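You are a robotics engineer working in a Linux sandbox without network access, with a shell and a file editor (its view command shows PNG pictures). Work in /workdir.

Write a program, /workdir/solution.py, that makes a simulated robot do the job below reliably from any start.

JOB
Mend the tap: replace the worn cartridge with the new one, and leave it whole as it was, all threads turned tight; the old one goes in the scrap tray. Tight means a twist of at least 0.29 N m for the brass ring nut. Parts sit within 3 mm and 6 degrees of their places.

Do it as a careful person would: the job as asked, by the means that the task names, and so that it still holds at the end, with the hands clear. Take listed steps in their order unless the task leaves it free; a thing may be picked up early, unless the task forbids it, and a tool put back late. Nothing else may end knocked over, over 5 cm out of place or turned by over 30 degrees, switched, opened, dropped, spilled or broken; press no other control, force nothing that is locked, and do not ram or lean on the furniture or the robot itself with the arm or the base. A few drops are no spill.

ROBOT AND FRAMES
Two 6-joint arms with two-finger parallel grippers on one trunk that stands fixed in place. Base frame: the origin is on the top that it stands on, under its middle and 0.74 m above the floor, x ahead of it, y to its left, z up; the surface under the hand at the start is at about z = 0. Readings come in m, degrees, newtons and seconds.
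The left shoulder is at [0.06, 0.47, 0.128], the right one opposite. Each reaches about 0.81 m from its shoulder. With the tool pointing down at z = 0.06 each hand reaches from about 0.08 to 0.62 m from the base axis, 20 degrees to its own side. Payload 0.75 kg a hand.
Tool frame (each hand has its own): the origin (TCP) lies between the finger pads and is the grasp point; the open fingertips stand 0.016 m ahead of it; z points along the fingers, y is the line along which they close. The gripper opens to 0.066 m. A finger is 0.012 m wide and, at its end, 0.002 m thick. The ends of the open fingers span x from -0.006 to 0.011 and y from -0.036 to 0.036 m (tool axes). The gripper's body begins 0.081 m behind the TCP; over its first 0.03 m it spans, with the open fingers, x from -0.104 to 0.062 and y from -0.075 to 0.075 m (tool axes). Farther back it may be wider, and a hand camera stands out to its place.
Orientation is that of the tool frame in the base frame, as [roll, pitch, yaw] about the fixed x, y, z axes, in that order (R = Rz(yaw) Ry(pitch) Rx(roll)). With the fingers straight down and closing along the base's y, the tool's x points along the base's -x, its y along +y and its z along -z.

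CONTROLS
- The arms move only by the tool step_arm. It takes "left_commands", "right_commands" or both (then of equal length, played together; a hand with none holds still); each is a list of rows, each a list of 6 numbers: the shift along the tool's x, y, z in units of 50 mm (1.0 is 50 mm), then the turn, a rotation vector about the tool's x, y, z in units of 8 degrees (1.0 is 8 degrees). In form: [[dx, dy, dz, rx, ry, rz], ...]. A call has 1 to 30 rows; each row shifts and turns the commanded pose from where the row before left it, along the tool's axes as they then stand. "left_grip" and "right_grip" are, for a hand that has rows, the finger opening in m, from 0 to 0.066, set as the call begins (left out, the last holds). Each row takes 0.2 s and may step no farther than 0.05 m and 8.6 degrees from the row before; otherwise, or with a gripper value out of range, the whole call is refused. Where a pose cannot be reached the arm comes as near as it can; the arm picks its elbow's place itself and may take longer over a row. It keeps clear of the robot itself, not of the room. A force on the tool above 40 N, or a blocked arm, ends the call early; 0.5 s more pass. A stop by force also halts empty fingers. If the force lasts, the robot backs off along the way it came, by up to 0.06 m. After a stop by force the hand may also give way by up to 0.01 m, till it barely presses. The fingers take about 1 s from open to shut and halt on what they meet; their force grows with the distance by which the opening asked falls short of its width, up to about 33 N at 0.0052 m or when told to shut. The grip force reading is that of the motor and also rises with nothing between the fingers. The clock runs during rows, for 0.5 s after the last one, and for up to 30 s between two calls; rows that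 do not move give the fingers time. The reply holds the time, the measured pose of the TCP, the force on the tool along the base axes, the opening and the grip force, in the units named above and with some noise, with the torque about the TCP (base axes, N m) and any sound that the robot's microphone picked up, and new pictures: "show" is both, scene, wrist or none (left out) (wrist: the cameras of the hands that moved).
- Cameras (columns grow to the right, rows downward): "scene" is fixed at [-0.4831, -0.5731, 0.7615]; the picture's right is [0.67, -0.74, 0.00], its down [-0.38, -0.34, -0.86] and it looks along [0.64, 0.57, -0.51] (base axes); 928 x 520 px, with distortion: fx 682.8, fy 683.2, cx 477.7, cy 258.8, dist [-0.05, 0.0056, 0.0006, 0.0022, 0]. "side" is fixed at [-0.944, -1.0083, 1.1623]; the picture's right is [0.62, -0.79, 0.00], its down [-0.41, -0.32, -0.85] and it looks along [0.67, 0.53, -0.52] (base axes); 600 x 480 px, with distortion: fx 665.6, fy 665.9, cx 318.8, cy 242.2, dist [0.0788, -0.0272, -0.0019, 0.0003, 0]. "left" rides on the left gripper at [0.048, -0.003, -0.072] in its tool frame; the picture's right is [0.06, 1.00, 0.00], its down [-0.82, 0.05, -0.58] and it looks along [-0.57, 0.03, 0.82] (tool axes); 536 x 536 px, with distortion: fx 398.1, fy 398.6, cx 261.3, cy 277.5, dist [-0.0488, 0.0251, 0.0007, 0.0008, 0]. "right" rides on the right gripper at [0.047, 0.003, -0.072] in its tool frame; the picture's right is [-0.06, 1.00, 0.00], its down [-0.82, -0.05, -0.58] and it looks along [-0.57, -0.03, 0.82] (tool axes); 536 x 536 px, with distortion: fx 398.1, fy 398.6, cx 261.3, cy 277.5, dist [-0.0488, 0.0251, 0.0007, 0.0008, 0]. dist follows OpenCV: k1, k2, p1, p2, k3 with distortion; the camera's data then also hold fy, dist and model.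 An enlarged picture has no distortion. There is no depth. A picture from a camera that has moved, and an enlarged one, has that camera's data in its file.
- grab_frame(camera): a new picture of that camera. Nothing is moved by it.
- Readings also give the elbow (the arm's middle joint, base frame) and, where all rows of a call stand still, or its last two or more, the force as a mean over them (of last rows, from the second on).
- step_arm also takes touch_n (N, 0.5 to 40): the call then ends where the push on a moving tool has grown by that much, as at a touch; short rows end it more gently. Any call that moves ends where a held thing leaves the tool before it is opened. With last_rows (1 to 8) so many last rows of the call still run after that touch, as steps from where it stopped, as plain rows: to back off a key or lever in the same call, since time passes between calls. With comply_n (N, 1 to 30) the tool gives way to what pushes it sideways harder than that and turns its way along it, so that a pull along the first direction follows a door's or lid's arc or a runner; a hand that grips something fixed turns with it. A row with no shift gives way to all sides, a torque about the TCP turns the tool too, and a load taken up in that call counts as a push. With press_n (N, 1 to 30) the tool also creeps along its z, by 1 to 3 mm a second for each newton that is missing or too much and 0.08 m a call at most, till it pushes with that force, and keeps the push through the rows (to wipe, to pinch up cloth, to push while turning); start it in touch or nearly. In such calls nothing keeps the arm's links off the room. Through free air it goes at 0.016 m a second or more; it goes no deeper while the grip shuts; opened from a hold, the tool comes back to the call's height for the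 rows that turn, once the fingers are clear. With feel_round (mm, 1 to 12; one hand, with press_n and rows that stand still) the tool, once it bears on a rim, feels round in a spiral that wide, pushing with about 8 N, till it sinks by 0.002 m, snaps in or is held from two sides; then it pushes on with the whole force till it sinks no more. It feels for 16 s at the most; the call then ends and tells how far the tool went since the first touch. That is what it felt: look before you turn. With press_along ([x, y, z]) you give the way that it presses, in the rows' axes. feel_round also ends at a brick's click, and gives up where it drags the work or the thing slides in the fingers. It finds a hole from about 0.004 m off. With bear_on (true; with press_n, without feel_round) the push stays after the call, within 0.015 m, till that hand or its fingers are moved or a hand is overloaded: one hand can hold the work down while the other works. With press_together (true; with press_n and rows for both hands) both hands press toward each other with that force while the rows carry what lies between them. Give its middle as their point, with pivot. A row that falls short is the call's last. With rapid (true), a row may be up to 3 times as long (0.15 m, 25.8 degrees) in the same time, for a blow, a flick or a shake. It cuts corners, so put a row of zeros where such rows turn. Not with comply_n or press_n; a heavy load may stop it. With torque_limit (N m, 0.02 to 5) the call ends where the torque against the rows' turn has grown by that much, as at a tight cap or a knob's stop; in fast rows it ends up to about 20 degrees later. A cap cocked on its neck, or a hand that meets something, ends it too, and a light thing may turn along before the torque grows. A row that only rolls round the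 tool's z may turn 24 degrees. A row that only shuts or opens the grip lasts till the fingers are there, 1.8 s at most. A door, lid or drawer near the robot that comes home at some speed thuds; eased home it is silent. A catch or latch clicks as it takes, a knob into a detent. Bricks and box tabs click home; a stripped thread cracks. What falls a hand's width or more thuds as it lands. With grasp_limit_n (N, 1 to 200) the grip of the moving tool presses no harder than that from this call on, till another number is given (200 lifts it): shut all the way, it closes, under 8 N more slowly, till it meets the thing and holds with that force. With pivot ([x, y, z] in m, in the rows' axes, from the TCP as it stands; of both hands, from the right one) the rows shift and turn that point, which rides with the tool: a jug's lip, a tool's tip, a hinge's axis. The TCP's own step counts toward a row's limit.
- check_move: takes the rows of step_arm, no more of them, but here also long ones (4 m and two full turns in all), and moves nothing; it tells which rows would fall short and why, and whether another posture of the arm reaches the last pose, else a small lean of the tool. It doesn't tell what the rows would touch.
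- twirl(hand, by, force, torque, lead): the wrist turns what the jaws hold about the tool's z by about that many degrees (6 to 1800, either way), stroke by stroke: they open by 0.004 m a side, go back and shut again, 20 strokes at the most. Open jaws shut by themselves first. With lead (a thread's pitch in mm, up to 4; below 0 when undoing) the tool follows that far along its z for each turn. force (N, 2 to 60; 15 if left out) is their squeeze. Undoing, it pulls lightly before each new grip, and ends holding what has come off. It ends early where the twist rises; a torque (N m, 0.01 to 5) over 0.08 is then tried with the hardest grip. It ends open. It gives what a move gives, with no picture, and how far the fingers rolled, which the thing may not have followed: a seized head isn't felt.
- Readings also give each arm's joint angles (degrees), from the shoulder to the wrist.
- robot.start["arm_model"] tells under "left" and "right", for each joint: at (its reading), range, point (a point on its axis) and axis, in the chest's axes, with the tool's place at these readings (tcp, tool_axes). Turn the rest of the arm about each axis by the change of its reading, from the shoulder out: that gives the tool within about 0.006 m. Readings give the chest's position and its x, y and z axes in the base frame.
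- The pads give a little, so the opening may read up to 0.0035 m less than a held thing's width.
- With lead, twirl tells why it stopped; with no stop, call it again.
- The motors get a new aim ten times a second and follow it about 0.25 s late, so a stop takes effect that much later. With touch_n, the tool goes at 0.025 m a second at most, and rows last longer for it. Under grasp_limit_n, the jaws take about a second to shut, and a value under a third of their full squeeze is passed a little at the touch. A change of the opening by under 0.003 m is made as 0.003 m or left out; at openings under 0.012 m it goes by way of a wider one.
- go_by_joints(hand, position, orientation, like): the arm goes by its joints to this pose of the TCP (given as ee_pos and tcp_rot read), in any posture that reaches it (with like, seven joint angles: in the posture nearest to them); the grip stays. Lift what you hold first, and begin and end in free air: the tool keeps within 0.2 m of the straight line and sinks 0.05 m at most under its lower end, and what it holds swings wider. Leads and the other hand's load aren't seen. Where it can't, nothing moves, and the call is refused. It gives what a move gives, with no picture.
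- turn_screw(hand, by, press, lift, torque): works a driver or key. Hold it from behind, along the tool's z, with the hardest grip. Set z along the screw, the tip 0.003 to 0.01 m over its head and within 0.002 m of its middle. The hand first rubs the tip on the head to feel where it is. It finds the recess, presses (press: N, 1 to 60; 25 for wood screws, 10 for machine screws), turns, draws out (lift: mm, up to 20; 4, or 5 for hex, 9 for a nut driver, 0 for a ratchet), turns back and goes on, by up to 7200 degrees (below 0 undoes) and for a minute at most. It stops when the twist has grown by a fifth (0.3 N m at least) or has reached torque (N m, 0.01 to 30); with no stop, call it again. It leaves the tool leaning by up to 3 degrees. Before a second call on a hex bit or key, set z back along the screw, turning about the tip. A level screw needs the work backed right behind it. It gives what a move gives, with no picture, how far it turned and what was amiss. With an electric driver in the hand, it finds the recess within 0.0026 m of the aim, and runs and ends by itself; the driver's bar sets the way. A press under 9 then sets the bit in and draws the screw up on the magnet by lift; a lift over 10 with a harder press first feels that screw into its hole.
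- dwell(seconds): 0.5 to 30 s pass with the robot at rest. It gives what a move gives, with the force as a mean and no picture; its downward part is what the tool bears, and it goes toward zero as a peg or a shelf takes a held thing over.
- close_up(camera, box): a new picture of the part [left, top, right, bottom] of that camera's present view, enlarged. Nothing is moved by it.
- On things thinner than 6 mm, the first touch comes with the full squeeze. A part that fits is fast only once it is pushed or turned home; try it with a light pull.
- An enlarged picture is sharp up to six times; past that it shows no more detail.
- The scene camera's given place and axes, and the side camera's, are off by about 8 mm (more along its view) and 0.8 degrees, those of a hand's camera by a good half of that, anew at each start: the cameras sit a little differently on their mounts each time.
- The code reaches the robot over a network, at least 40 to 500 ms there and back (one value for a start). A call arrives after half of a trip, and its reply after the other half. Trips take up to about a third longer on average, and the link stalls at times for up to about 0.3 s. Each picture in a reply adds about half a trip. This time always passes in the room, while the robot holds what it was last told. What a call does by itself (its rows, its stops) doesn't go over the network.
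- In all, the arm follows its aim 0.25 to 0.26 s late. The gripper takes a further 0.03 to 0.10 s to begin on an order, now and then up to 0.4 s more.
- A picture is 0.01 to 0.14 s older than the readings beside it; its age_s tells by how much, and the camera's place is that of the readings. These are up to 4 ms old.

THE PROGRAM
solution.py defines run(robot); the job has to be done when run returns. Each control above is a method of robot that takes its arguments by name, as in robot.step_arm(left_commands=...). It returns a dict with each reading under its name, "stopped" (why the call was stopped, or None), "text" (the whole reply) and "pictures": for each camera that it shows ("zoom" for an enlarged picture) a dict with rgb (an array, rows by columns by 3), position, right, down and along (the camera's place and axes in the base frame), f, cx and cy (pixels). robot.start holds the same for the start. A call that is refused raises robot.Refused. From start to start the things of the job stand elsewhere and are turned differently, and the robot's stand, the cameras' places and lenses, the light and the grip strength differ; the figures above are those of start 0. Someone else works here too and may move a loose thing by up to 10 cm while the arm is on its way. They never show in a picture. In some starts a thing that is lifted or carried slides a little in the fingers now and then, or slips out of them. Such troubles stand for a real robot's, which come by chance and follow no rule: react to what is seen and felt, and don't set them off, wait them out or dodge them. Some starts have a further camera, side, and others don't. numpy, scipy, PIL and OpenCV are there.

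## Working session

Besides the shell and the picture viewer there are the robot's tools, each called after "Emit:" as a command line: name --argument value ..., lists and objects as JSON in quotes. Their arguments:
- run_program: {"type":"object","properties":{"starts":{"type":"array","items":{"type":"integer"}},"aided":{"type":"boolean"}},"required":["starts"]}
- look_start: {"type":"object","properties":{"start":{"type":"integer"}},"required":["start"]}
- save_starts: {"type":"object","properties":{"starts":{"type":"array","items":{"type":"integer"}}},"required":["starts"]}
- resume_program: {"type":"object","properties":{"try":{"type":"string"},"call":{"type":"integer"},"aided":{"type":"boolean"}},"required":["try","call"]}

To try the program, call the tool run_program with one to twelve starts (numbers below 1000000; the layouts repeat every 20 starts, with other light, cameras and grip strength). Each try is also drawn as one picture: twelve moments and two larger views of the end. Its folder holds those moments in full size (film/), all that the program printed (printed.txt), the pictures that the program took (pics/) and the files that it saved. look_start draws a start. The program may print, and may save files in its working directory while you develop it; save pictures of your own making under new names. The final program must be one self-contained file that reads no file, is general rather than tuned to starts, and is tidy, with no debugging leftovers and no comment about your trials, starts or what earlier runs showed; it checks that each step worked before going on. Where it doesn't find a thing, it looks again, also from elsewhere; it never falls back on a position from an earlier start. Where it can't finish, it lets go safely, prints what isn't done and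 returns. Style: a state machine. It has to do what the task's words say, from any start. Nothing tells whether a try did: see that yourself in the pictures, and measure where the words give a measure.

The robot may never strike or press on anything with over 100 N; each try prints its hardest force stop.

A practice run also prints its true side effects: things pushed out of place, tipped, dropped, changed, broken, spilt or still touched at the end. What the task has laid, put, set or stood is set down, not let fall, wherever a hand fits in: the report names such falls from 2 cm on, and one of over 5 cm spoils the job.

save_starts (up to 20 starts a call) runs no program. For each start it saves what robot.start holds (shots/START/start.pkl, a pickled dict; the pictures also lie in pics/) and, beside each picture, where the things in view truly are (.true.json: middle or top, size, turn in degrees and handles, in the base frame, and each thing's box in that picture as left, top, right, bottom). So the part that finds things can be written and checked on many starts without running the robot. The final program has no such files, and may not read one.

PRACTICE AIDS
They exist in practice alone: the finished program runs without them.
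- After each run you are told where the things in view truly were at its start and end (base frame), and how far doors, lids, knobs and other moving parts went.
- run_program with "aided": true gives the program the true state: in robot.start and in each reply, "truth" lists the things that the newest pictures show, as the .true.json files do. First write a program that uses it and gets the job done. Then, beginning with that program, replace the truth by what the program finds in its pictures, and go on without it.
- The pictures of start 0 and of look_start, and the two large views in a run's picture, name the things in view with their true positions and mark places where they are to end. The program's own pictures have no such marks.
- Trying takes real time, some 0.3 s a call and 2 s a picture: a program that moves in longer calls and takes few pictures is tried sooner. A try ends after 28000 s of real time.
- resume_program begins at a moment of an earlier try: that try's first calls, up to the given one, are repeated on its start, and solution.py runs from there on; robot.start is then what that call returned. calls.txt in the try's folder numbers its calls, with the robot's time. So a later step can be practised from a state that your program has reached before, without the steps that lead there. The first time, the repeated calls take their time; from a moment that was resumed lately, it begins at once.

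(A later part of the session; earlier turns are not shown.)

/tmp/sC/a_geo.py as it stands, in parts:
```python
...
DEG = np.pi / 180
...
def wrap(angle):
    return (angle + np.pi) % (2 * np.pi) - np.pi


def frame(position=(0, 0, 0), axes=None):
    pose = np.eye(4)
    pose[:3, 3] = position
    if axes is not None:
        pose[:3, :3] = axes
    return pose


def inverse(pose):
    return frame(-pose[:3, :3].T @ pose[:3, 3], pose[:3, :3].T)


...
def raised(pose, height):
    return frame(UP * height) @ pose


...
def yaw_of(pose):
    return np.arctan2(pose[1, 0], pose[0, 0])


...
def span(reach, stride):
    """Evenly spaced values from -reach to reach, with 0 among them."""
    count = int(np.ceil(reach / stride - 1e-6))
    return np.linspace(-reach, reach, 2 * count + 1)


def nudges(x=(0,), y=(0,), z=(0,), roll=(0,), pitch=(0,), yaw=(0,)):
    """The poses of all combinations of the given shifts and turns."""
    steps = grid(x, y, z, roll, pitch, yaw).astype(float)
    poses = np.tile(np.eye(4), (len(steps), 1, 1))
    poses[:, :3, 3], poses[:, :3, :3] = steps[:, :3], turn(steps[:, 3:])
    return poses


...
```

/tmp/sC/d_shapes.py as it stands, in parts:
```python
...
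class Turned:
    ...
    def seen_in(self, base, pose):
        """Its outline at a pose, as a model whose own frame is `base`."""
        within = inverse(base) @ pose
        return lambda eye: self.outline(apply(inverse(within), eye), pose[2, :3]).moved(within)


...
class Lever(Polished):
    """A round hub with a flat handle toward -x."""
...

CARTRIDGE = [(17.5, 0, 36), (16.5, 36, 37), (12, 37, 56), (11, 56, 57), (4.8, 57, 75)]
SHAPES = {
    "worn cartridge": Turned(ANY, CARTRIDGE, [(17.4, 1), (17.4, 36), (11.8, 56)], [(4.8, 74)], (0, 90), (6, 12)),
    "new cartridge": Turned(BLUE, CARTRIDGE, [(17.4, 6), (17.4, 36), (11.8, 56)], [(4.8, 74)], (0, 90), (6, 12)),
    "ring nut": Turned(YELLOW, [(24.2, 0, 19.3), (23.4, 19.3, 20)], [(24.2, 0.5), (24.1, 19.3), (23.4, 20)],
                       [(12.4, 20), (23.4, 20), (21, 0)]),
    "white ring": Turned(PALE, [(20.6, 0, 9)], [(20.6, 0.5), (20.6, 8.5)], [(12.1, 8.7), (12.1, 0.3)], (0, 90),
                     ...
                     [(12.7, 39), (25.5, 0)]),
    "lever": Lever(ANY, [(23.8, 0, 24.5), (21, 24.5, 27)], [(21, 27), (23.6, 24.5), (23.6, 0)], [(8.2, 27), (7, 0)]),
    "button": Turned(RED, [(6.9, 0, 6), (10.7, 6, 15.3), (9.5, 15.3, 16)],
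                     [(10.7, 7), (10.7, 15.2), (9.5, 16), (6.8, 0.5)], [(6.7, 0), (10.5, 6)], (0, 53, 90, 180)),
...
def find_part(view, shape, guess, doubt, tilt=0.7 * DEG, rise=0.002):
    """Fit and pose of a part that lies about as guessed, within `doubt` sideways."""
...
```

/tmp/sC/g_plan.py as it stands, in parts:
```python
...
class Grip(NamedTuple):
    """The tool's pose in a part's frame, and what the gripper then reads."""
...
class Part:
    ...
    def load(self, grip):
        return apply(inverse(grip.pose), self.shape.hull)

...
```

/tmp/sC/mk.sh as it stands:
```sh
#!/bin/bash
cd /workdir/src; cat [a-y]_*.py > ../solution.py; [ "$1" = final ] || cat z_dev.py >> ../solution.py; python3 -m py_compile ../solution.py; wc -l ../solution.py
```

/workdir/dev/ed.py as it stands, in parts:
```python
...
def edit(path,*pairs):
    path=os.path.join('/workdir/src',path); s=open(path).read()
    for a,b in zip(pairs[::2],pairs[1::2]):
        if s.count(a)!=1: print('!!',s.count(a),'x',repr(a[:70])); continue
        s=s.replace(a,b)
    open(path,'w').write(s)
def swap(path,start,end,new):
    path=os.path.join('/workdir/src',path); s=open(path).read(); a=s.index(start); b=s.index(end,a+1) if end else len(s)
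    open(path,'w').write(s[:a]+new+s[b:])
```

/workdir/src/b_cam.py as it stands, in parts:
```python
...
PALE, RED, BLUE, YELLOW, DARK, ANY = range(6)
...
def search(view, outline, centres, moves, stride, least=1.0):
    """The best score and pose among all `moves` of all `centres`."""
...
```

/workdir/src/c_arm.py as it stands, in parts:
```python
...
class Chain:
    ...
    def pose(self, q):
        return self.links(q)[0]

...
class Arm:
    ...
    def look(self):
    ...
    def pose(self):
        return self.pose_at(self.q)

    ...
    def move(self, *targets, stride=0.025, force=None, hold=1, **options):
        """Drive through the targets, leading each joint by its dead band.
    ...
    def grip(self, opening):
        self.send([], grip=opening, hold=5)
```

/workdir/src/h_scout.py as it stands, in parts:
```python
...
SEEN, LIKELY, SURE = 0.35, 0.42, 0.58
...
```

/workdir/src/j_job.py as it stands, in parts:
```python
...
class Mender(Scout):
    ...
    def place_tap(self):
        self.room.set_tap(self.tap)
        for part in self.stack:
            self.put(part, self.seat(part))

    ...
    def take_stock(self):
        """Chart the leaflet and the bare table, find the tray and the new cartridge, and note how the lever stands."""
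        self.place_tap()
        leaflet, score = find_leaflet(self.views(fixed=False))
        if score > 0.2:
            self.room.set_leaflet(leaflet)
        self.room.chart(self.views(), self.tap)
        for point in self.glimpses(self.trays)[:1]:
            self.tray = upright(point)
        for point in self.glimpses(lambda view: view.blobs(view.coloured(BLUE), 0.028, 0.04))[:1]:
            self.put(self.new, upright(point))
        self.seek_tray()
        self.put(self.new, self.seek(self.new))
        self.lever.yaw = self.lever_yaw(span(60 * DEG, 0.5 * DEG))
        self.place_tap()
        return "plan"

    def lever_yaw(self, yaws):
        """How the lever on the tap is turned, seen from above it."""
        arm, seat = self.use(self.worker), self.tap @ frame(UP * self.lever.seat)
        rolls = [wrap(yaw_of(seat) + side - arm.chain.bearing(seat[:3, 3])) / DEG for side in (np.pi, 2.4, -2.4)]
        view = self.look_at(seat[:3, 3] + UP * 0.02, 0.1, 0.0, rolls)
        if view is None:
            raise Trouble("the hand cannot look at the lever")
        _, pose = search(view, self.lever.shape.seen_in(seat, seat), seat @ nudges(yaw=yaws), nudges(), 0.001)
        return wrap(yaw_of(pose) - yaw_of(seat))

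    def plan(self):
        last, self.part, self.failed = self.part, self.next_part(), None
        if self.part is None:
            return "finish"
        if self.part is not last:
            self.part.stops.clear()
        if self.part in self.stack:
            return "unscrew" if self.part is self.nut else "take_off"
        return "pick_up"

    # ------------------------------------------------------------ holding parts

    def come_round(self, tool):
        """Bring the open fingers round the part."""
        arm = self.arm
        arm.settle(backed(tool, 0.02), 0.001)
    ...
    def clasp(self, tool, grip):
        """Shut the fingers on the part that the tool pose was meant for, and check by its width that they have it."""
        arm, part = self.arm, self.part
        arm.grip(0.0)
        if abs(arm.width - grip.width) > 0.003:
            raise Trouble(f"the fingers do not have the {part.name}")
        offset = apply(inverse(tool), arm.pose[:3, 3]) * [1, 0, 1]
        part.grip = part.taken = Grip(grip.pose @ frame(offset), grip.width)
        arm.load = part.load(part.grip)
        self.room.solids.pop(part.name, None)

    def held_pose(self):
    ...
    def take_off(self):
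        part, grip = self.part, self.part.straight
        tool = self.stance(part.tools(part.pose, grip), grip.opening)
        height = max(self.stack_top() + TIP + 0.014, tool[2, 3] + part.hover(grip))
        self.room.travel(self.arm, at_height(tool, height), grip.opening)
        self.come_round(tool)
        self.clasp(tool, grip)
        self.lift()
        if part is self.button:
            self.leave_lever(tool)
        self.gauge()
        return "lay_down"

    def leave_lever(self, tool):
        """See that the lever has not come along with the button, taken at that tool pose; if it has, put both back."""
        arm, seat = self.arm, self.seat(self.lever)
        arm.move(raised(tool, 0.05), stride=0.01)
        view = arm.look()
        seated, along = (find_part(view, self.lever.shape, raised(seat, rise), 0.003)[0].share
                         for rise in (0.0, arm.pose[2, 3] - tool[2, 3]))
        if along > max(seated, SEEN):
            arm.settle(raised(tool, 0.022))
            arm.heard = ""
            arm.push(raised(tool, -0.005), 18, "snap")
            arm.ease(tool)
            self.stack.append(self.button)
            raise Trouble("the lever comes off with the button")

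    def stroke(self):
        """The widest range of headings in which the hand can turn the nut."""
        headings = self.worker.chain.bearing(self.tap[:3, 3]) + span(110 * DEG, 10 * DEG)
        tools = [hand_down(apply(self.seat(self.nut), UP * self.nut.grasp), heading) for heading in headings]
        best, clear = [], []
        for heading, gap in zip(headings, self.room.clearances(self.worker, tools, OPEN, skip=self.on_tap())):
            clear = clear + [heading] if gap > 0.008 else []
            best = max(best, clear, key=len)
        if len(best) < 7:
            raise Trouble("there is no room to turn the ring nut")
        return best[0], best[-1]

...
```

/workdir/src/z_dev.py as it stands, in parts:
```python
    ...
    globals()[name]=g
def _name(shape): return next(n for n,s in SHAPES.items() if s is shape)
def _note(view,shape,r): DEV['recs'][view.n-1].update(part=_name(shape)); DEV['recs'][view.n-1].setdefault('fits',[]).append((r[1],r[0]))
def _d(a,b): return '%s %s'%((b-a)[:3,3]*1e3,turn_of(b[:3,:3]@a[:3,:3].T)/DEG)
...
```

Emit:
run_program --starts '[46,47,48,49,50,51,52]' --aided true

```text
start 46: the program ran to its end; ended at 1365 s after 731 calls; force stops 0; side effects: none; picture: runs/032_start46/film.png
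truly, at the start (base frame, m): new cartridge middle [0.239, -0.045, 0.038], turned -59.0 degrees; chrome dome middle [0.27, 0.15, 0.12], turned -90.0 degrees; tap lever middle [0.233, 0.15, 0.157], turned -90.0 degrees; red index button middle [0.27, 0.15, 0.168], turned -90.0 degrees; scrap tray top [0.198, -0.177, 0.004], turned -121.0 degrees; tap leaflet middle [0.479, 0.378, 0.133], turned -70.0 degrees; scrap tray middle [0.198, -0.177, 0.015], turned -121.0 degrees
truly, at the end (base frame, m): new cartridge middle [0.27, 0.15, 0.12], turned -45.0 degrees; chrome dome middle [0.27, 0.15, 0.12], turned -90.0 degrees; tap lever middle [0.233, 0.15, 0.157], turned -90.0 degrees; red index button middle [0.27, 0.15, 0.168], turned -90.0 degrees; worn cartridge middle [0.196, -0.18, 0.042], turned -133.0 degrees; scrap tray top [0.198, -0.176, 0.004], turned -121.0 degrees; tap leaflet middle [0.479, 0.378, 0.133], turned -70.0 degrees; scrap tray middle [0.198, -0.176, 0.015], turned -121.0 degrees
The tap is mended and the worn cartridge is in the scrap tray.

start 47: the program ran to its end; ended at 1533 s after 857 calls; force stops 0; side effects: none; picture: runs/032_start47/film.png
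truly, at the start (base frame, m): new cartridge middle [0.264, -0.049, 0.038], turned 7.0 degrees; chrome dome middle [0.27, 0.15, 0.12], turned -90.0 degrees; tap lever middle [0.233, 0.15, 0.157], turned -90.0 degrees; red index button middle [0.27, 0.15, 0.168], turned -90.0 degrees; scrap tray top [0.118, -0.162, 0.004], turned -105.0 degrees; tap leaflet middle [0.55, 0.36, 0.133], turned -74.0 degrees
truly, at the end (base frame, m): new cartridge middle [0.27, 0.15, 0.12], turned 17.0 degrees; white limit ring middle [0.27, 0.151, 0.128], turned -101.0 degrees; brass ring nut middle [0.27, 0.15, 0.113], turned -180.0 degrees; chrome dome middle [0.27, 0.15, 0.12], turned -74.0 degrees; tap lever middle [0.233, 0.15, 0.157], turned -90.0 degrees; red index button middle [0.27, 0.15, 0.168], turned -93.0 degrees; worn cartridge middle [0.119, -0.162, 0.042], turned 109.0 degrees; scrap tray top [0.118, -0.162, 0.004], turned -105.0 degrees; tap leaflet middle [0.55, 0.36, 0.133], turned -74.0 degrees
lay_down: the left arm was stopped: stopped in row 17 (left hand): the held thing left the tool; the commanded pose is now the measured one
The tap is mended and the worn cartridge is in the scrap tray.

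start 48: the program ran to its end; ended at 1253 s after 811 calls; force stops 0; side effects: none; picture: runs/032_start48/film.png
truly, at the start (base frame, m): new cartridge middle [0.263, 0.129, 0.038], turned 179.0 degrees; chrome dome middle [0.22, 0.0, 0.12], turned -90.0 degrees; tap lever middle [0.183, 0.0, 0.157], turned -90.0 degrees; red index button middle [0.22, 0.0, 0.168], turned -90.0 degrees; scrap tray top [0.344, -0.109, 0.004], turned -138.0 degrees; scrap tray middle [0.344, -0.109, 0.015], turned -138.0 degrees; tap leaflet middle [0.512, 0.257, 0.133], turned -73.0 degrees
truly, at the end (base frame, m): new cartridge middle [0.22, 0.0, 0.12], turned 133.0 degrees; white limit ring middle [0.22, -0.001, 0.128], turned -89.0 degrees; brass ring nut middle [0.22, 0.0, 0.113], turned 168.0 degrees; chrome dome middle [0.22, 0.0, 0.12], turned -93.0 degrees; tap lever middle [0.183, -0.001, 0.157], turned -89.0 degrees; red index button middle [0.22, 0.0, 0.168], turned -89.0 degrees; worn cartridge middle [0.344, -0.108, 0.042], turned -121.0 degrees; scrap tray top [0.344, -0.109, 0.004], turned -138.0 degrees; tap leaflet middle [0.512, 0.257, 0.133], turned -73.0 degrees
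The tap is mended and the worn cartridge is in the scrap tray.

start 49: the program ran to its end; ended at 1505 s after 815 calls; force stops 0; side effects: none; picture: runs/032_start49/film.png
truly, at the start (base frame, m): new cartridge middle [0.291, 0.032, 0.038], turned -125.0 degrees; chrome dome middle [0.27, 0.15, 0.12], turned -90.0 degrees; tap lever middle [0.233, 0.15, 0.157], turned -90.0 degrees; red index button middle [0.27, 0.15, 0.168], turned -90.0 degrees; scrap tray top [0.124, -0.134, 0.004], turned -78.0 degrees; tap leaflet middle [0.453, 0.411, 0.133], turned -89.0 degrees
truly, at the end (base frame, m): new cartridge middle [0.27, 0.15, 0.12], turned -113.0 degrees; chrome dome middle [0.27, 0.15, 0.12], turned -47.0 degrees; tap lever middle [0.233, 0.15, 0.157], turned -90.0 degrees; red index button middle [0.27, 0.15, 0.168], turned -90.0 degrees; worn cartridge middle [0.125, -0.136, 0.042], turned -106.0 degrees; scrap tray top [0.124, -0.133, 0.004], turned -78.0 degrees; tap leaflet middle [0.453, 0.411, 0.133], turned -89.0 degrees
The tap is mended and the worn cartridge is in the scrap tray.

start 50: the program ran to its end; ended at 1462 s after 826 calls; force stops 0; side effects: none; picture: runs/032_start50/film.png
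truly, at the start (base frame, m): new cartridge middle [0.101, -0.023, 0.038], turned 1.0 degrees; chrome dome middle [0.07, 0.15, 0.12], turned -90.0 degrees; tap lever middle [0.033, 0.15, 0.157], turned -90.0 degrees; red index button middle [0.07, 0.15, 0.168], turned -90.0 degrees; scrap tray top [0.119, -0.186, 0.004], turned -54.0 degrees; tap leaflet middle [0.29, 0.335, 0.133], turned -101.0 degrees
truly, at the end (base frame, m): new cartridge middle [0.07, 0.15, 0.12], turned -41.0 degrees; chrome dome middle [0.07, 0.15, 0.12], turned 90.0 degrees; tap lever middle [0.033, 0.15, 0.157], turned -89.0 degrees; red index button middle [0.07, 0.15, 0.168], turned 43.0 degrees; worn cartridge middle [0.114, -0.189, 0.042], turned -105.0 degrees; scrap tray top [0.119, -0.186, 0.004], turned -54.0 degrees; tap leaflet middle [0.29, 0.335, 0.133], turned -101.0 degrees
The tap is mended and the worn cartridge is in the scrap tray.

start 51: the program ran to its end; ended at 1159 s after 710 calls; force stops 0; side effects: none; picture: runs/032_start51/film.png
truly, at the start (base frame, m): new cartridge middle [0.224, -0.025, 0.038], turned -37.0 degrees; chrome dome middle [0.27, 0.15, 0.12], turned -90.0 degrees; tap lever middle [0.233, 0.15, 0.157], turned -90.0 degrees; red index button middle [0.27, 0.15, 0.168], turned -90.0 degrees; scrap tray top [0.183, -0.152, 0.004], turned -78.0 degrees; scrap tray middle [0.183, -0.152, 0.015], turned -78.0 degrees; tap leaflet middle [0.482, 0.494, 0.133], turned -78.0 degrees
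truly, at the end (base frame, m): new cartridge middle [0.27, 0.15, 0.12], turned -24.0 degrees; chrome dome middle [0.27, 0.15, 0.12], turned 89.0 degrees; tap lever middle [0.233, 0.15, 0.157], turned -90.0 degrees; red index button middle [0.27, 0.15, 0.168], turned -91.0 degrees; worn cartridge middle [0.181, -0.154, 0.042], turned -136.0 degrees; scrap tray top [0.183, -0.152, 0.004], turned -78.0 degrees; tap leaflet middle [0.482, 0.494, 0.133], turned -78.0 degrees
The tap is mended and the worn cartridge is in the scrap tray.

start 52: the program ran to its end; ended at 1353 s after 721 calls; force stops 0; side effects: none; picture: runs/032_start52/film.png
truly, at the start (base frame, m): new cartridge middle [0.398, 0.043, 0.038], turned -171.0 degrees; chrome dome middle [0.27, 0.15, 0.12], turned -90.0 degrees; tap lever middle [0.233, 0.15, 0.157], turned -90.0 degrees; red index button middle [0.27, 0.15, 0.168], turned -90.0 degrees; scrap tray top [0.12, -0.144, 0.004], turned -63.0 degrees; tap leaflet middle [0.534, 0.315, 0.133], turned -85.0 degrees
truly, at the end (base frame, m): new cartridge middle [0.27, 0.15, 0.12], turned -172.0 degrees; chrome dome middle [0.27, 0.15, 0.12], turned -91.0 degrees; tap lever middle [0.233, 0.151, 0.157], turned -91.0 degrees; red index button middle [0.27, 0.15, 0.168], turned -90.0 degrees; worn cartridge middle [0.12, -0.146, 0.042], turned -100.0 degrees; scrap tray top [0.12, -0.144, 0.004], turned -63.0 degrees; tap leaflet middle [0.534, 0.315, 0.133], turned -85.0 degrees
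The tap is mended and the worn cartridge is in the scrap tray.
```

```bash
cd /workdir; python3 dev/verdict.py 32
```

```text
032_start46 z 4 82 103 123 100 140 160 | twist 0.57-0.00(5) | inspect 0.75 0.66 0.83 0.85 0.48 | put n1 r1 w1 d1 l1! b1 | Fmax 28 home 2
032_start47 z 4 82 103 123 100 140 160 | twist 0.53-0.04(11) | inspect 0.82 0.57 0.88 0.76 0.50 | put n1 r1 w1 d1 l3! b1 | Fmax 28 home 2
032_start48 z 4 82 103 123 100 140 160 | twist 0.50-0.00(4) | inspect 0.77 0.66 0.85 0.72 0.81 | put n1 r1 w1 d1 l1 b1 | Fmax 28 home 1
032_start49 z 4 82 103 123 100 140 160 | twist 0.51-0.01(7) | inspect 0.72 0.55 0.84 0.73 0.66 | put n1 r1 w1 d1 l3 b1 | Fmax 36 home 1
032_start50 z 4 82 103 123 100 140 160 | twist 0.55-0.01(4) | inspect 0.79 0.61 0.79 0.92 0.91 | put n1 r1 w1 d1! l1! b1 | Fmax 30 home 3
032_start51 z 4 82 103 123 100 140 160 | twist 0.55-0.00(4) | inspect 0.72 0.67 0.82 0.77 0.47 | put n1 r1 w1 d1! l1 b1 | Fmax 36 home 2
032_start52 z 4 82 103 123 100 140 160 | twist 0.54-0.00(4) | inspect 0.76 0.54 0.83 0.64 0.58 | put n1 r1 w1 d1 l1 b1 | Fmax 31 home 1
```

Emit:
run_program --starts '[53,54,55,56,57,58,59]' --aided true

```text
start 53: the program ran to its end; ended at 1463 s after 741 calls; force stops 0; side effects: none; picture: runs/033_start53/film.png
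truly, at the start (base frame, m): new cartridge middle [0.3, -0.07, 0.038], turned -101.0 degrees; chrome dome middle [0.27, 0.05, 0.12], turned -90.0 degrees; tap lever middle [0.233, 0.05, 0.157], turned -90.0 degrees; red index button middle [0.27, 0.05, 0.168], turned -90.0 degrees; scrap tray top [0.16, -0.138, 0.004], turned -111.0 degrees; scrap tray middle [0.16, -0.138, 0.015], turned -111.0 degrees; tap leaflet middle [0.542, 0.185, 0.133], turned -94.0 degrees
truly, at the end (base frame, m): new cartridge middle [0.27, 0.05, 0.12], turned 114.0 degrees; chrome dome middle [0.27, 0.05, 0.12], turned -93.0 degrees; tap lever middle [0.233, 0.05, 0.157], turned -91.0 degrees; red index button middle [0.27, 0.05, 0.168], turned -91.0 degrees; worn cartridge middle [0.158, -0.138, 0.042], turned 25.0 degrees; scrap tray top [0.16, -0.138, 0.004], turned -111.0 degrees; tap leaflet middle [0.542, 0.185, 0.133], turned -94.0 degrees
The tap is mended and the worn cartridge is in the scrap tray.

start 54: the program ran to its end; ended at 1293 s after 823 calls; force stops 0; side effects: none; picture: runs/033_start54/film.png
truly, at the start (base frame, m): new cartridge middle [0.201, -0.043, 0.038], turned -43.0 degrees; chrome dome middle [0.22, 0.1, 0.12], turned -90.0 degrees; tap lever middle [0.183, 0.1, 0.157], turned -90.0 degrees; red index button middle [0.22, 0.1, 0.168], turned -90.0 degrees; scrap tray top [0.061, -0.153, 0.004], turned -60.0 degrees; tap leaflet middle [0.429, 0.383, 0.133], turned -89.0 degrees; scrap tray middle [0.061, -0.153, 0.015], turned -60.0 degrees
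truly, at the end (base frame, m): new cartridge middle [0.22, 0.1, 0.12], turned -25.0 degrees; chrome dome middle [0.22, 0.1, 0.12], turned -86.0 degrees; tap lever middle [0.183, 0.101, 0.157], turned -91.0 degrees; red index button middle [0.22, 0.1, 0.168], turned -90.0 degrees; worn cartridge middle [0.058, -0.154, 0.042], turned 46.0 degrees; scrap tray top [0.061, -0.153, 0.004], turned -60.0 degrees; tap leaflet middle [0.429, 0.383, 0.133], turned -89.0 degrees
The tap is mended and the worn cartridge is in the scrap tray.

start 55: the program ran to its end; ended at 1593 s after 858 calls; force stops 0; side effects: none; picture: runs/033_start55/film.png
truly, at the start (base frame, m): new cartridge middle [0.453, 0.035, 0.038], turned 141.0 degrees; chrome dome middle [0.32, 0.1, 0.12], turned -90.0 degrees; tap lever middle [0.283, 0.1, 0.157], turned -90.0 degrees; red index button middle [0.32, 0.1, 0.168], turned -90.0 degrees; scrap tray top [0.307, -0.134, 0.004], turned -70.0 degrees; scrap tray middle [0.307, -0.134, 0.015], turned -70.0 degrees; tap leaflet middle [0.454, 0.386, 0.133], turned -74.0 degrees
truly, at the end (base frame, m): new cartridge middle [0.32, 0.1, 0.12], turned -38.0 degrees; chrome dome middle [0.32, 0.1, 0.12], turned -92.0 degrees; tap lever middle [0.283, 0.1, 0.157], turned -90.0 degrees; red index button middle [0.32, 0.1, 0.168], turned -45.0 degrees; worn cartridge middle [0.304, -0.138, 0.042], turned -121.0 degrees; scrap tray top [0.307, -0.134, 0.004], turned -70.0 degrees; tap leaflet middle [0.454, 0.386, 0.133], turned -74.0 degrees
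pick_up: the fingers do not have the button
The tap is mended and the worn cartridge is in the scrap tray.

start 56: the program ran to its end; ended at 1866 s after 1002 calls; force stops 0; side effects: none; picture: runs/033_start56/film.png
truly, at the start (base frame, m): new cartridge middle [0.088, 0.007, 0.038], turned 142.0 degrees; chrome dome middle [0.07, 0.15, 0.12], turned -90.0 degrees; tap lever middle [0.033, 0.15, 0.157], turned -90.0 degrees; red index button middle [0.07, 0.15, 0.168], turned -90.0 degrees; scrap tray top [0.12, -0.144, 0.004], turned -83.0 degrees; tap leaflet middle [0.311, 0.277, 0.133], turned -80.0 degrees
truly, at the end (base frame, m): new cartridge middle [0.07, 0.15, 0.12], turned 52.0 degrees; white limit ring middle [0.07, 0.149, 0.128], turned -88.0 degrees; brass ring nut middle [0.07, 0.15, 0.113], turned -90.0 degrees; chrome dome middle [0.07, 0.15, 0.12], turned 123.0 degrees; tap lever middle [0.033, 0.152, 0.157], turned -93.0 degrees; red index button middle [0.07, 0.15, 0.168], turned 41.0 degrees; worn cartridge middle [0.117, -0.147, 0.042], turned -104.0 degrees; scrap tray top [0.12, -0.144, 0.004], turned -83.0 degrees; tap leaflet middle [0.311, 0.277, 0.133], turned -80.0 degrees
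unscrew: the left arm was stopped: stopped in row 6 (left hand): the held thing left the tool; the commanded pose is now the measured one
The tap is mended and the worn cartridge is in the scrap tray.

start 57: the program ran to its end; ended at 396 s after 228 calls; force stops 0; side effects: none; picture: runs/033_start57/film.png
truly, at the start (base frame, m): new cartridge middle [0.21, 0.066, 0.038], turned 82.0 degrees; chrome dome middle [0.32, 0.1, 0.12], turned -90.0 degrees; tap lever middle [0.283, 0.1, 0.157], turned -90.0 degrees; red index button middle [0.32, 0.1, 0.168], turned -90.0 degrees; scrap tray top [0.183, -0.075, 0.004], turned -118.0 degrees; scrap tray middle [0.183, -0.075, 0.015], turned -118.0 degrees; tap leaflet middle [0.546, 0.356, 0.133], turned -89.0 degrees
truly, at the end (base frame, m): new cartridge middle [0.21, 0.066, 0.038], turned 82.0 degrees; chrome dome middle [0.32, 0.1, 0.12], turned -90.0 degrees; tap lever middle [0.283, 0.101, 0.157], turned -92.0 degrees; red index button middle [0.32, 0.1, 0.168], turned -92.0 degrees; scrap tray top [0.183, -0.075, 0.004], turned -118.0 degrees; tap leaflet middle [0.546, 0.356, 0.133], turned -89.0 degrees
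take_off: the lever comes off with the button
take_off: the lever comes off with the button
take_off: the lever comes off with the button
take_off: the lever comes off with the button
Not done: the worn cartridge is still in the tap; the worn cartridge is not in the scrap tray; the new cartridge is not on the tap; the button may not be home.

start 58: the program ran to its end; ended at 1313 s after 794 calls; force stops 0; side effects: none; picture: runs/033_start58/film.png
truly, at the start (base frame, m): new cartridge middle [0.133, -0.033, 0.038], turned 149.0 degrees; chrome dome middle [0.22, 0.05, 0.12], turned -90.0 degrees; tap lever middle [0.183, 0.05, 0.157], turned -90.0 degrees; red index button middle [0.22, 0.05, 0.168], turned -90.0 degrees; scrap tray top [0.183, -0.265, 0.004], turned -82.0 degrees; scrap tray middle [0.183, -0.265, 0.015], turned -82.0 degrees; tap leaflet middle [0.526, 0.266, 0.133], turned -102.0 degrees
truly, at the end (base frame, m): new cartridge middle [0.22, 0.05, 0.12], turned 147.0 degrees; chrome dome middle [0.22, 0.05, 0.12], turned -90.0 degrees; tap lever middle [0.183, 0.05, 0.157], turned -90.0 degrees; red index button middle [0.22, 0.05, 0.168], turned -89.0 degrees; worn cartridge middle [0.182, -0.265, 0.042], turned 46.0 degrees; scrap tray top [0.183, -0.265, 0.004], turned -82.0 degrees; scrap tray middle [0.183, -0.265, 0.015], turned -82.0 degrees; tap leaflet middle [0.526, 0.266, 0.133], turned -102.0 degrees
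The tap is mended and the worn cartridge is in the scrap tray.

start 59: the program ran to its end; ended at 1401 s after 807 calls; force stops 0; side effects: none; picture: runs/033_start59/film.png
truly, at the start (base frame, m): new cartridge middle [0.235, 0.031, 0.038], turned 77.0 degrees; chrome dome middle [0.32, 0.1, 0.12], turned -90.0 degrees; tap lever middle [0.283, 0.1, 0.157], turned -90.0 degrees; red index button middle [0.32, 0.1, 0.168], turned -90.0 degrees; scrap tray top [0.376, -0.16, 0.004], turned -68.0 degrees; scrap tray middle [0.376, -0.16, 0.015], turned -68.0 degrees; tap leaflet middle [0.472, 0.461, 0.133], turned -73.0 degrees
truly, at the end (base frame, m): new cartridge middle [0.32, 0.1, 0.12], turned 105.0 degrees; chrome dome middle [0.32, 0.1, 0.12], turned -74.0 degrees; tap lever middle [0.283, 0.1, 0.157], turned -90.0 degrees; red index button middle [0.32, 0.1, 0.168], turned -90.0 degrees; worn cartridge middle [0.372, -0.161, 0.042], turned -148.0 degrees; scrap tray top [0.376, -0.16, 0.004], turned -68.0 degrees; tap leaflet middle [0.472, 0.461, 0.133], turned -73.0 degrees
The tap is mended and the worn cartridge is in the scrap tray.
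```

```bash
cd /workdir; python3 dev/verdict.py 33
```

```text
033_start53 z 4 82 103 123 100 140 160 | twist 0.50-0.01(4) | inspect 0.69 0.62 0.88 0.68 0.55 | put n1 r1 w1 d1 l1 b1 | Fmax 31 home 1
033_start54 z 4 82 103 123 100 140 160 | twist 0.55-0.03(10) | inspect 0.69 0.61 0.79 0.80 0.85 | put n1 r1 w1 d1! l1! b1 | Fmax 30 home 3
033_start55 z 4 82 103 123 100 140 160 | twist 0.52-0.01(8) | inspect 0.75 0.55 0.89 0.66 0.82 | put n1 r1 w1 d1 l1 b1 | Fmax 30 home 1
033_start56 z 4 82 103 123 100 140 160 | twist 0.54-0.02(5) | inspect 0.76 0.71 0.85 0.76 0.92 | put n1 r2 w1 d1 l1 b1 | Fmax 31 home 1
033_start57 z - 0 - - 100 191 213 | twist | inspect | put | Fmax 20 home 0
033_start58 z 4 82 103 123 100 140 160 | twist 0.52-0.01(5) | inspect 0.79 0.68 0.82 0.71 0.55 | put n1 r1 w1 d1 l3 b1 | Fmax 29 home 1
033_start59 z 4 82 103 123 100 140 160 | twist 0.52-0.01(4) | inspect 0.79 0.63 0.84 0.76 0.51 | put n1 r1 w1 d1 l3 b1 | Fmax 34 home 1
```

```bash
cd /workdir; sed -n '/== take_off button/,$p' runs/033_start57/log.txt | cut -c1-190 | head -62; grep -l "lever comes off" runs/*/log.txt
```

```text
== take_off button t169 cpu23
    travel left [ -0.5  -0.9 209.1] tilt[-0.1  0. ] hd-60 t174
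    settle [ -0.3  -0.9 206. ] tilt[-0.1  0. ] hd-60 miss [-0.3 -0.9  0.5]
    settle [ -0.3  -0.3 185.2] tilt[-0.1  0. ] hd-60 miss [-0.3 -0.3 -0.3]
    ! t183 None ['heard: pop']
    grip 0 -> 20.7 30.4
    ! t184 None ['heard: snap, pop']
      step [ -0.2   1.  192.3] tilt[-0.3  0.4] hd-60 load -0.0 F -4.3 w20.7
      step [ -0.    1.2 194.6] tilt[-0.1  0.3] hd-60 load -1.3 F -3.8 w20.7
    push to 194.3 (25,) left -0.3 [ -0.    1.2 194.6] tilt[-0.1  0.3] hd-60 F -3.8 held [  0.3   0.7 168.3] tilt[ 0.1 -0.3] hd120
      step [  0.3   0.9 195.3] tilt[-0.   0.2] hd-60 load 0.0 F 0.1 w20.7
      step [  0.1   1.3 195.1] tilt[-0.1  0.2] hd-60 load 0.0 F -4.5 w20.7
    part#34 0.22 d [ 1.   0.3 -0. ] [ 0.   0.  -0.3] at [  1.    0.3 140. ] tilt[0. 0.] hd-1 tilt 0 [([0.32, 0.1, 0.217], 0.209, -90.0, 1)]
    part#34 0.59 d [ 0.5 -0.5 -0.2] [ 0.   0.  -0.4] at [  0.5  -0.5 188.8] tilt[0. 0.] hd-1 tilt 0 [([0.32, 0.1, 0.217], 0.209, -90.0, 1)]
    settle [  0.5  -0.  206.8] tilt[-0.   0.1] hd-60 miss [ 0.5 -0.  -0.7]
      step [  0.8   0.3 204.8] tilt[0.  0.1] hd-60 load 0.0 F 1.5 w20.7
      step [  0.7   0.1 202.9] tilt[ 0.1 -0. ] hd-60 load 0.0 F 1.4 w20.7
      step [  0.8  -0.1 200.5] tilt[ 0.2 -0.3] hd-60 load 0.0 F 4.2 w20.7
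      step [  0.6   0.1 196.4] tilt[ 0.2 -0.2] hd-60 load 2.5 F 4.2 w20.7
      step [  0.4   0.  191.6] tilt[ 0.1 -0.1] hd-60 load 2.7 F 1.9 w20.7
      step [  0.5  -0.2 187.6] tilt[-0.  -0.1] hd-60 load 0.4 F 2.3 w20.7
      step [  0.7  -0.4 187.3] tilt[ 0.2 -0.1] hd-60 load 0.7 F 5.5 w20.7
      step [  0.5  -0.2 187.2] tilt[ 0.4 -0.3] hd-60 load 3.2 F 7.3 w20.7
      step [  0.4   0.5 186.7] tilt[ 0.3 -0.2] hd-60 load 5.7 F 11.6 w20.7
      step [  0.4   0.4 186.6] tilt[ 0.4 -0.3] hd-60 load 8.2 F 15.6 w20.7
      step [  0.3   0.5 186.7] tilt[ 0.4 -0.3] hd-60 load 10.7 F 12.4 w20.7
      step [  0.3   0.5 186.7] tilt[ 0.4 -0.3] hd-60 load 11.7 F 12.8 w20.7
      step [  0.3   0.5 186.6] tilt[ 0.3 -0.2] hd-60 load 12.7 F 14.6 w20.7
    ! t216 None ['heard: snap']
      step [  0.1   0.9 185.6] tilt[ 0.1 -0.2] hd-60 load 13.7 F 17.6 w20.7
    push to 180.5 (18, 'snap') left 5.1 [  0.1   0.9 185.6] tilt[ 0.1 -0.2] hd-60 F 17.6 held [  0.5   0.2 159.4] tilt[-0.1  0.2] hd120
      step [  0.    0.7 185.6] tilt[0.  0.1] hd-60 load 0.0 F -8.3 w20.7
      step [  0.    0.7 185.6] tilt[0.  0.1] hd-60 load 0.0 F -6.6 w20.7
TROUBLE take_off: the lever comes off with the button t220
== recover button t220 cpu23
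    grip 43 -> 42.5 0.1
== take_off button t225 cpu23
    travel left [  0.6   0.2 211.6] tilt[0.2 0. ] hd-60 t227
    settle [  1.   -0.3 205.8] tilt[ 0.2 -0.1] hd-60 miss [ 0.9 -0.3  0.3]
    settle [ -0.2  -0.2 186.1] tilt[-0.  -0.1] hd-60 miss [-0.2 -0.2  0.6]
    grip 0 -> 20.7 29.8
    ! t241 None ['heard: pop']
      step [ -0.3   0.9 195.1] tilt[-0.1  0.1] hd-60 load -0.0 F -4.6 w20.7
    push to 195.0 (25,) left -0.1 [ -0.3   0.9 195.1] tilt[-0.1  0.1] hd-60 F -4.6 held [ -0.2   0.6 168.1] tilt[ 0.1 -0.1] hd120
      step [ -0.2   0.8 195.4] tilt[-0.1  0. ] hd-60 load 0.0 F -1.2 w20.7
      step [  0.1   0.3 195.5] tilt[-0.  -0.1] hd-60 load 0.0 F -1.1 w20.7
    part#35 0.26 d [0.8 1.9 2.8] [ 0.   0.  -0.5] at [  0.7   2.  142.8] tilt[0. 0.] hd-1 tilt 0 [([0.321, 0.101, 0.219], 0.21, -90.0, 1)]
    part#35 0.59 d [ 1.5  0.4 -2.3] [0.  0.  0.1] at [  1.5   0.4 189.5] tilt[0. 0.] hd-0 tilt 0 [([0.321, 0.101, 0.219], 0.21, -90.0, 1)]
    settle [  0.1  -0.1 207.9] tilt[-0.  -0.1] hd-60 miss [ 0.1 -0.1  0.4]
      step [  0.9   0.5 206.6] tilt[0.1 0.1] hd-60 load 0.0 F -0.5 w20.7
      step [  0.9   0.6 206.6] tilt[0.1 0.1] hd-60 load 0.0 F -0.4 w20.7
      step [  1.    0.3 206.2] tilt[0.2 0. ] hd-60 load 1.0 F 1.4 w20.7
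      step [  0.9  -0.1 202.8] tilt[ 0.2 -0.1] hd-60 load 2.0 F 1.3 w20.7
      step [  0.3   0.3 200.7] tilt[0.  0.1] hd-60 load 1.8 F 1.8 w20.7
      step [  0.1   0.4 199.5] tilt[0.  0.1] hd-60 load 2.3 F 1.7 w20.7
      step [  0.2   0.4 197.3] tilt[0.  0.1] hd-60 load 2.2 F 1.8 w20.7
      step [  0.1   0.6 194.1] tilt[0.  0.1] hd-60 load 2.4 F 1.9 w20.7
      step [  0.4   0.3 192.2] tilt[0.2 0. ] hd-60 load 2.5 F 0.9 w20.7
      step [  0.5   0.2 191.8] tilt[0.2 0. ] hd-60 load 1.5 F 2.9 w20.7
      step [  0.3   0.  188.5] tilt[0.2 0. ] hd-60 load 3.4 F 1.7 w20.7
      step [  0.3   0.1 187.8] tilt[ 0.1 -0. ] hd-60 load 2.3 F 8.2 w20.7
      step [  0.3   0.2 187.9] tilt[ 0.3 -0.2] hd-60 load 4.8 F 9.2 w20.7
runs/028_start18/log.txt
runs/033_start57/log.txt
```

```bash
cd /workdir; for r in runs/03[0-3]_start*; do echo "$(basename $r): $(sed -n '/== take_off button/,/push/p' $r/log.txt | grep -E 'step' | head -6| awk '{printf "%s ", $(NF-1)}') | $(sed -n '/== take_off lever/,/push/p' $r/log.txt | grep -E 'step' | head -6| awk '{printf "%s ", $(NF-1)}')"; done
```

```text
030_start29: -3.3  | -5.8 
030_start30: -2.6  | -5.0 -5.0 
030_start32: -3.0  | -4.0 
030_start33: -2.1  | -4.6 
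030_start35: -2.7  | -5.2 -3.9 
030_start36: -3.0  | -4.0 
030_start38: -3.1  | -5.4 -5.0 -3.4 
031_start39: -3.0 -3.5  | -4.7 
031_start40: -3.0  | -4.8 
031_start41: -2.2 -3.1  | -4.7 
031_start42: -3.5  | -4.5 -3.5 
031_start43: -2.8 -2.5  | -4.0 
031_start44: -2.5 -2.3 -3.0  | -5.0 
031_start45: -2.5  | -4.2 
032_start46: -2.7  | -4.8 -2.9 
032_start47: -3.2  | -4.8 -4.0 
032_start48: -3.0  | -5.9 -4.9 
032_start49: -3.2  | -3.7 
032_start50: -3.2  | -5.9 -6.0 
032_start51: -3.2  | -3.7 
032_start52: -3.0  | -4.0 
033_start53: -2.4  | -4.1 -2.9 
033_start54: -3.7 -2.6 -3.2 -2.8  | -5.2 -3.8 -5.6 
033_start55: -2.5  | -4.8 
033_start56: -2.7  | -3.9 
033_start57: -4.3 -3.8 -4.6 -5.0 -4.6 -4.3  | 
033_start58: -2.5  | -4.5 -3.8 
033_start59: -2.9  | -3.6 
```

```bash
cd /workdir; for r in runs/03[0-3]_start*; do echo "$(basename $r) tap $(grep '^  sight' $r/log.txt | tail -1 | awk '{print $NF}') $(grep -o 'lever yaw [-0-9.]*' $r/log.txt) | $(grep -A1 '== inspect lever' $r/log.txt | tail -1 | sed 's/.*\] \(\[.*\]\) at.*tilt [0-9]* /\1 /' | cut -c1-80)"; done; sed -n '/== pick_up lever/,/== pick_up button/p' runs/033_start56/log.txt | grep -v step | cut -c1-175
```

```text
030_start29 tap -0.9 lever yaw -1.0 | [ 0.   0.  -0.1] [([0.233, 0.151, 0.157], 0.14, -91.0, 0)]
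030_start30 tap 0.4 lever yaw -0.5 | [0.  0.  0.7] [([0.033, 0.15, 0.157], 0.14, -91.0, 0)]
030_start32 tap -0.4 lever yaw -0.5 | [ 0.  0. -2.] [([0.233, 0.15, 0.157], 0.14, -91.0, 0)]
030_start33 tap 1.1 lever yaw -1.0 | [ 0.  0. -0.] [([0.233, 0.051, 0.157], 0.14, -91.0, 0)]
030_start35 tap 0.1 lever yaw -0.5 | [0.  0.  0.3] [([0.283, 0.1, 0.157], 0.14, -91.0, 0)]
030_start36 tap -0.1 lever yaw -1.0 | [ 0.  0. -1.] [([0.033, 0.151, 0.157], 0.14, -91.0, 0)]
030_start38 tap -0.2 lever yaw 0.0 | [0.  0.  0.4] [([0.183, 0.05, 0.157], 0.14, -90.0, 0)]
031_start39 tap -0.6 lever yaw -0.5 | [0.  0.  0.6] [([0.283, 0.1, 0.157], 0.14, -90.0, 0)]
031_start40 tap -0.7 lever yaw -1.0 | [ 0.   0.  -0.5] [([0.233, 0.151, 0.157], 0.14, -91.0, 0)]
031_start41 tap 0.4 lever yaw -1.0 | [0.  0.  0.2] [([0.283, 0.101, 0.157], 0.14, -91.0, 0)]
031_start42 tap 0.5 lever yaw -2.0 | [0.  0.  0.2] [([0.233, 0.051, 0.157], 0.14, -92.0, 0)]
031_start43 tap 0.6 lever yaw -1.5 | [0.  0.  0.4] [([0.233, 0.051, 0.157], 0.14, -92.0, 0)]
031_start44 tap -0.3 lever yaw -1.0 | [ 0.   0.  -0.1] [([0.283, 0.1, 0.157], 0.14, -91.0, 0)]
031_start45 tap -0.5 lever yaw -0.5 | [0.  0.  2.2] [([0.233, 0.15, 0.157], 0.14, -90.0, 0)]
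032_start46 tap -0.8 lever yaw -0.5 | [0.  0.  0.9] [([0.233, 0.15, 0.157], 0.14, -90.0, 0)]
032_start47 tap -0.2 lever yaw -0.5 | [0.  0.  0.7] [([0.233, 0.15, 0.157], 0.14, -90.0, 0)]
032_start48 tap 0.3 lever yaw 1.0 | [0.  0.  1.4] [([0.183, -0.001, 0.157], 0.14, -89.0, 0)]
032_start49 tap -0.9 lever yaw -0.5 | [ 0.   0.  -0.5] [([0.233, 0.15, 0.157], 0.14, -90.0, 0)]
032_start50 tap 0.3 lever yaw -1.0 | [0.  0.  2.4] [([0.033, 0.15, 0.157], 0.14, -89.0, 0)]
032_start51 tap 0.0 lever yaw -0.5 | [ 0.   0.  -0.8] [([0.233, 0.15, 0.157], 0.14, -90.0, 0)]
032_start52 tap -0.4 lever yaw -1.0 | [0.  0.  0.7] [([0.233, 0.151, 0.157], 0.14, -91.0, 0)]
033_start53 tap 1.0 lever yaw -1.0 | [0.  0.  0.1] [([0.233, 0.05, 0.157], 0.14, -91.0, 0)]
033_start54 tap 0.2 lever yaw -1.0 | [0.  0.  0.1] [([0.183, 0.101, 0.157], 0.14, -91.0, 0)]
033_start55 tap 0.1 lever yaw -0.5 | [ 0.   0.  -0.5] [([0.283, 0.1, 0.157], 0.14, -90.0, 0)]
033_start56 tap -0.2 lever yaw -1.0 | [ 0.   0.  -2.9] [([0.033, 0.152, 0.157], 0.14, -93.0, 0)]
033_start57 tap -0.4 lever yaw -0.5 | 
033_start58 tap -0.2 lever yaw 0.0 | [0.  0.  0.7] [([0.183, 0.05, 0.157], 0.14, -90.0, 0)]
033_start59 tap -0.5 lever yaw -0.5 | [0.  0.  0.8] [([0.283, 0.1, 0.157], 0.14, -90.0, 0)]
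== pick_up lever t1754 cpu72
  WAY left grip 0 lean 0 (x-0.00 y+0.00) from tilt 0 cpu72
    travel left [-82.5 160.6  80.3] tilt[0.1 0.2] hd-135 t1758
    part#146 0.84 d [ 0.3 -0.9  1.1] [-0.   0.   1.9] at [-80.2 159.5   0.9] tilt[ 0. -0.] hd47 tilt 0 [([-0.035, 0.281, 0.017], 0.0, -43.0, 0)]
    settle [-80.  158.2  64.3] tilt[-0.1 -0.2] hd-133 miss [ 0.2 -1.3  0.7]
    part#147 0.85 d [ 0.1  0.3 -0.6] [ 0.  -0.  -0.1] at [-80.1 159.9   0.3] tilt[ 0. -0.] hd47 tilt 0 [([-0.035, 0.281, 0.017], 0.0, -43.0, 0)]
    settle [-81.1 159.2  64.3] tilt[-0.1 -0.2] hd-133 miss [-1.  -0.7  1.3]
    settle [-80.4 160.5  42.8] tilt[0.1 0.2] hd-133 miss [-0.3  0.7 -0.5]
    settle [-79.6 159.7  23.3] tilt[0. 0.] hd-133 miss [ 0.5 -0.1 -0. ]
    grip 0 -> 47.5 32.7
    held#148 0.81  d [ 0.3 -0.   0.5] [0.1 0.5 0.9] tilt 0 [([-0.033, 0.283, 0.048], 0.031, -44.0, 0)]
== put_on lever t1775 cpu73
    travel left [  3.3   2.8 194.9] tilt[-0.7 -0.3] hd-180 t1781
    held#149 0.76  d [0.1 0.  0.6] [ 0.   0.2 -0.6] tilt 1 [([0.036, 0.153, 0.189], 0.172, -91.0, 1)]
    settle [  0.6   0.1 187.5] tilt[-0.1  0.1] hd178 miss [ 0.1  0.1 -0.2]
    push to 158.7 (7,) left 5.0 [  0.3  -0.2 163.7] tilt[-0.3 -0.2] hd178 F 13.6 held [ -0.2  -0.2 140. ] tilt[0.1 0.2] hd-1
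    ! t1805 None ['heard: snap']
    push to 158.7 (18, 'snap', 0.002) left 3.9 [  0.1   0.3 162.6] tilt[-0.3 -0.1] hd178 F 17.9 held [ -0.4   0.3 138.9] tilt[0.1 0.1] hd-1
    grip 66 -> 66.0 0.1
== inspect lever t1812 cpu73
    part#150 0.76 d [ 0.1  0.1 -0.1] [ 0.   0.  -2.9] at [  0.1   0.1 139.9] tilt[0. 0.] hd-4 tilt 0 [([0.033, 0.152, 0.157], 0.14, -93.0, 0)]
== pick_up button t1812 cpu74
```

```bash
cd /workdir; PYTHONPATH=/workdir/dev python3 - <<'E'
from ed import *
edit('d_shapes.py','''CARTRIDGE = [(17.5, 0, 36), (16.5, 36, 37), (12, 37, 56), (11, 56, 57), (4.8, 57, 75)]
''','''CARTRIDGE = [(17.5, 0, 36), (16.5, 36, 37), (12, 37, 56), (11, 56, 57), (4.8, 57, 75)]
HUB, HUB_RIMS = [(23.8, 0, 24.5), (21, 24.5, 27)], [(21, 27), (23.6, 24.5), (23.6, 0)]
''','''    "lever": Lever(ANY, [(23.8, 0, 24.5), (21, 24.5, 27)], [(21, 27), (23.6, 24.5), (23.6, 0)], [(8.2, 27), (7, 0)]),
''','''    "lever": Lever(ANY, HUB, HUB_RIMS, [(8.2, 27), (7, 0)]),
    "lever with button": Lever(ANY, HUB + [(10.7, 27, 36)], HUB_RIMS, [(10.7, 27), (10.7, 35.3), (7, 0)]),
''')
edit('j_job.py','''        part.grip = part.taken = Grip(grip.pose @ frame(offset), grip.width)
        arm.load = part.load(part.grip)
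        self.room.solids.pop(part.name, None)
''','''        self.hold(Grip(grip.pose @ frame(offset), grip.width))

    def hold(self, grip):
        part = self.part
        part.grip = part.taken = grip
        self.arm.load = part.load(grip)
        self.room.solids.pop(part.name, None)
''','''        if part is self.button:
            self.leave_lever(tool)
''','''        if part is self.button and self.lever_follows(tool):
            self.carry_lever(tool)
''','''            return "unscrew" if self.part is self.nut else "take_off"
        return "pick_up"
''','''            return "unscrew" if self.part is self.nut else "take_off"
        if self.part is self.button and self.lever.shape is SHAPES["lever with button"]:
            self.lever.shape = SHAPES["lever"]
            self.stack.append(self.button)
            self.place_tap()
            return "press_home"
        return "pick_up"
''','''        self.lever.yaw = self.lever_yaw(span(60 * DEG, 0.5 * DEG))
''','''        self.lever.yaw = self.lever_yaw()
''','''    def lever_yaw(self, yaws):
        """How the lever on the tap is turned, seen from above it."""
''','''    def lever_yaw(self):
        """How the lever on the tap is turned from the spout's line; a turn too small to be measured counts as none."""
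''','''        _, pose = search(view, self.lever.shape.seen_in(seat, seat), seat @ nudges(yaw=yaws), nudges(), 0.001)
        return wrap(yaw_of(pose) - yaw_of(seat))
''','''        poses = seat @ nudges(yaw=span(60 * DEG, 0.5 * DEG))
        yaw = yaw_of(inverse(seat) @ search(view, self.lever.shape.seen_in(seat, seat), poses, nudges(), 0.001)[1])
        return yaw if abs(yaw) > 2.7 * DEG else 0.0
''')
swap('j_job.py','    def leave_lever(self, tool):','    def stroke(self):','''    def lever_follows(self, tool):
        """Whether the lever has come along with the button, which was taken at that tool pose."""
        arm, lever = self.arm, self.lever
        arm.move(raised(tool, 0.05), stride=0.01)
        view = arm.look()
        seated, along = (find_part(view, lever.shape, raised(lever.pose, rise), 0.003)[0].share
                         for rise in (0.0, arm.pose[2, 3] - tool[2, 3]))
        return along > max(seated, SEEN)

    def carry_lever(self, tool):
        """The button sits too fast to come out: it stays in the lever, and the two go as one part."""
        self.button.grip, self.part = None, self.lever
        self.lever.shape = SHAPES["lever with button"]
        self.stack.remove(self.lever)
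        self.hold(Grip(inverse(self.lever.pose) @ tool, self.button.straight.width))

''')
edit('z_dev.py',"def _name(shape): return next(n for n,s in SHAPES.items() if s is shape)","def _name(shape): return next(n for n,s in SHAPES.items() if s is shape)\nTN['lever with button']='tap lever'")
E
grep -h -A12 "== take_off button" runs/03[0-3]*/log.txt | grep "part#" | awk '{printf "%s ", $2} NR%2==0 {printf "| "}'; awk 'length>120 {print FILENAME": "FNR}' src/[a-y]_*.py; src/mk.sh; python3 dev/smoke.py
```

```text
0.72 0.23 | 0.72 0.24 | 0.74 0.22 | 0.72 0.17 | 0.65 0.23 | 0.75 0.23 | 0.68 0.17 | 0.72 0.22 | 0.71 0.21 | 0.77 0.22 | 0.66 0.18 | 0.69 0.22 | 0.74 0.81 | 0.27 0.74 | 0.22 0.66 | 0.17 0.69 | 0.17 0.73 | 0.18 0.69 | 0.14 0.73 | 0.18 0.73 | 0.18 0.72 | 0.21 0.64 | 0.17 0.73 | 0.21 0.22 | 0.26 0.59 | 0.23 0.56 | 0.26 0.74 | 0.19 0.66 | 0.21 2435 ../solution.py
```

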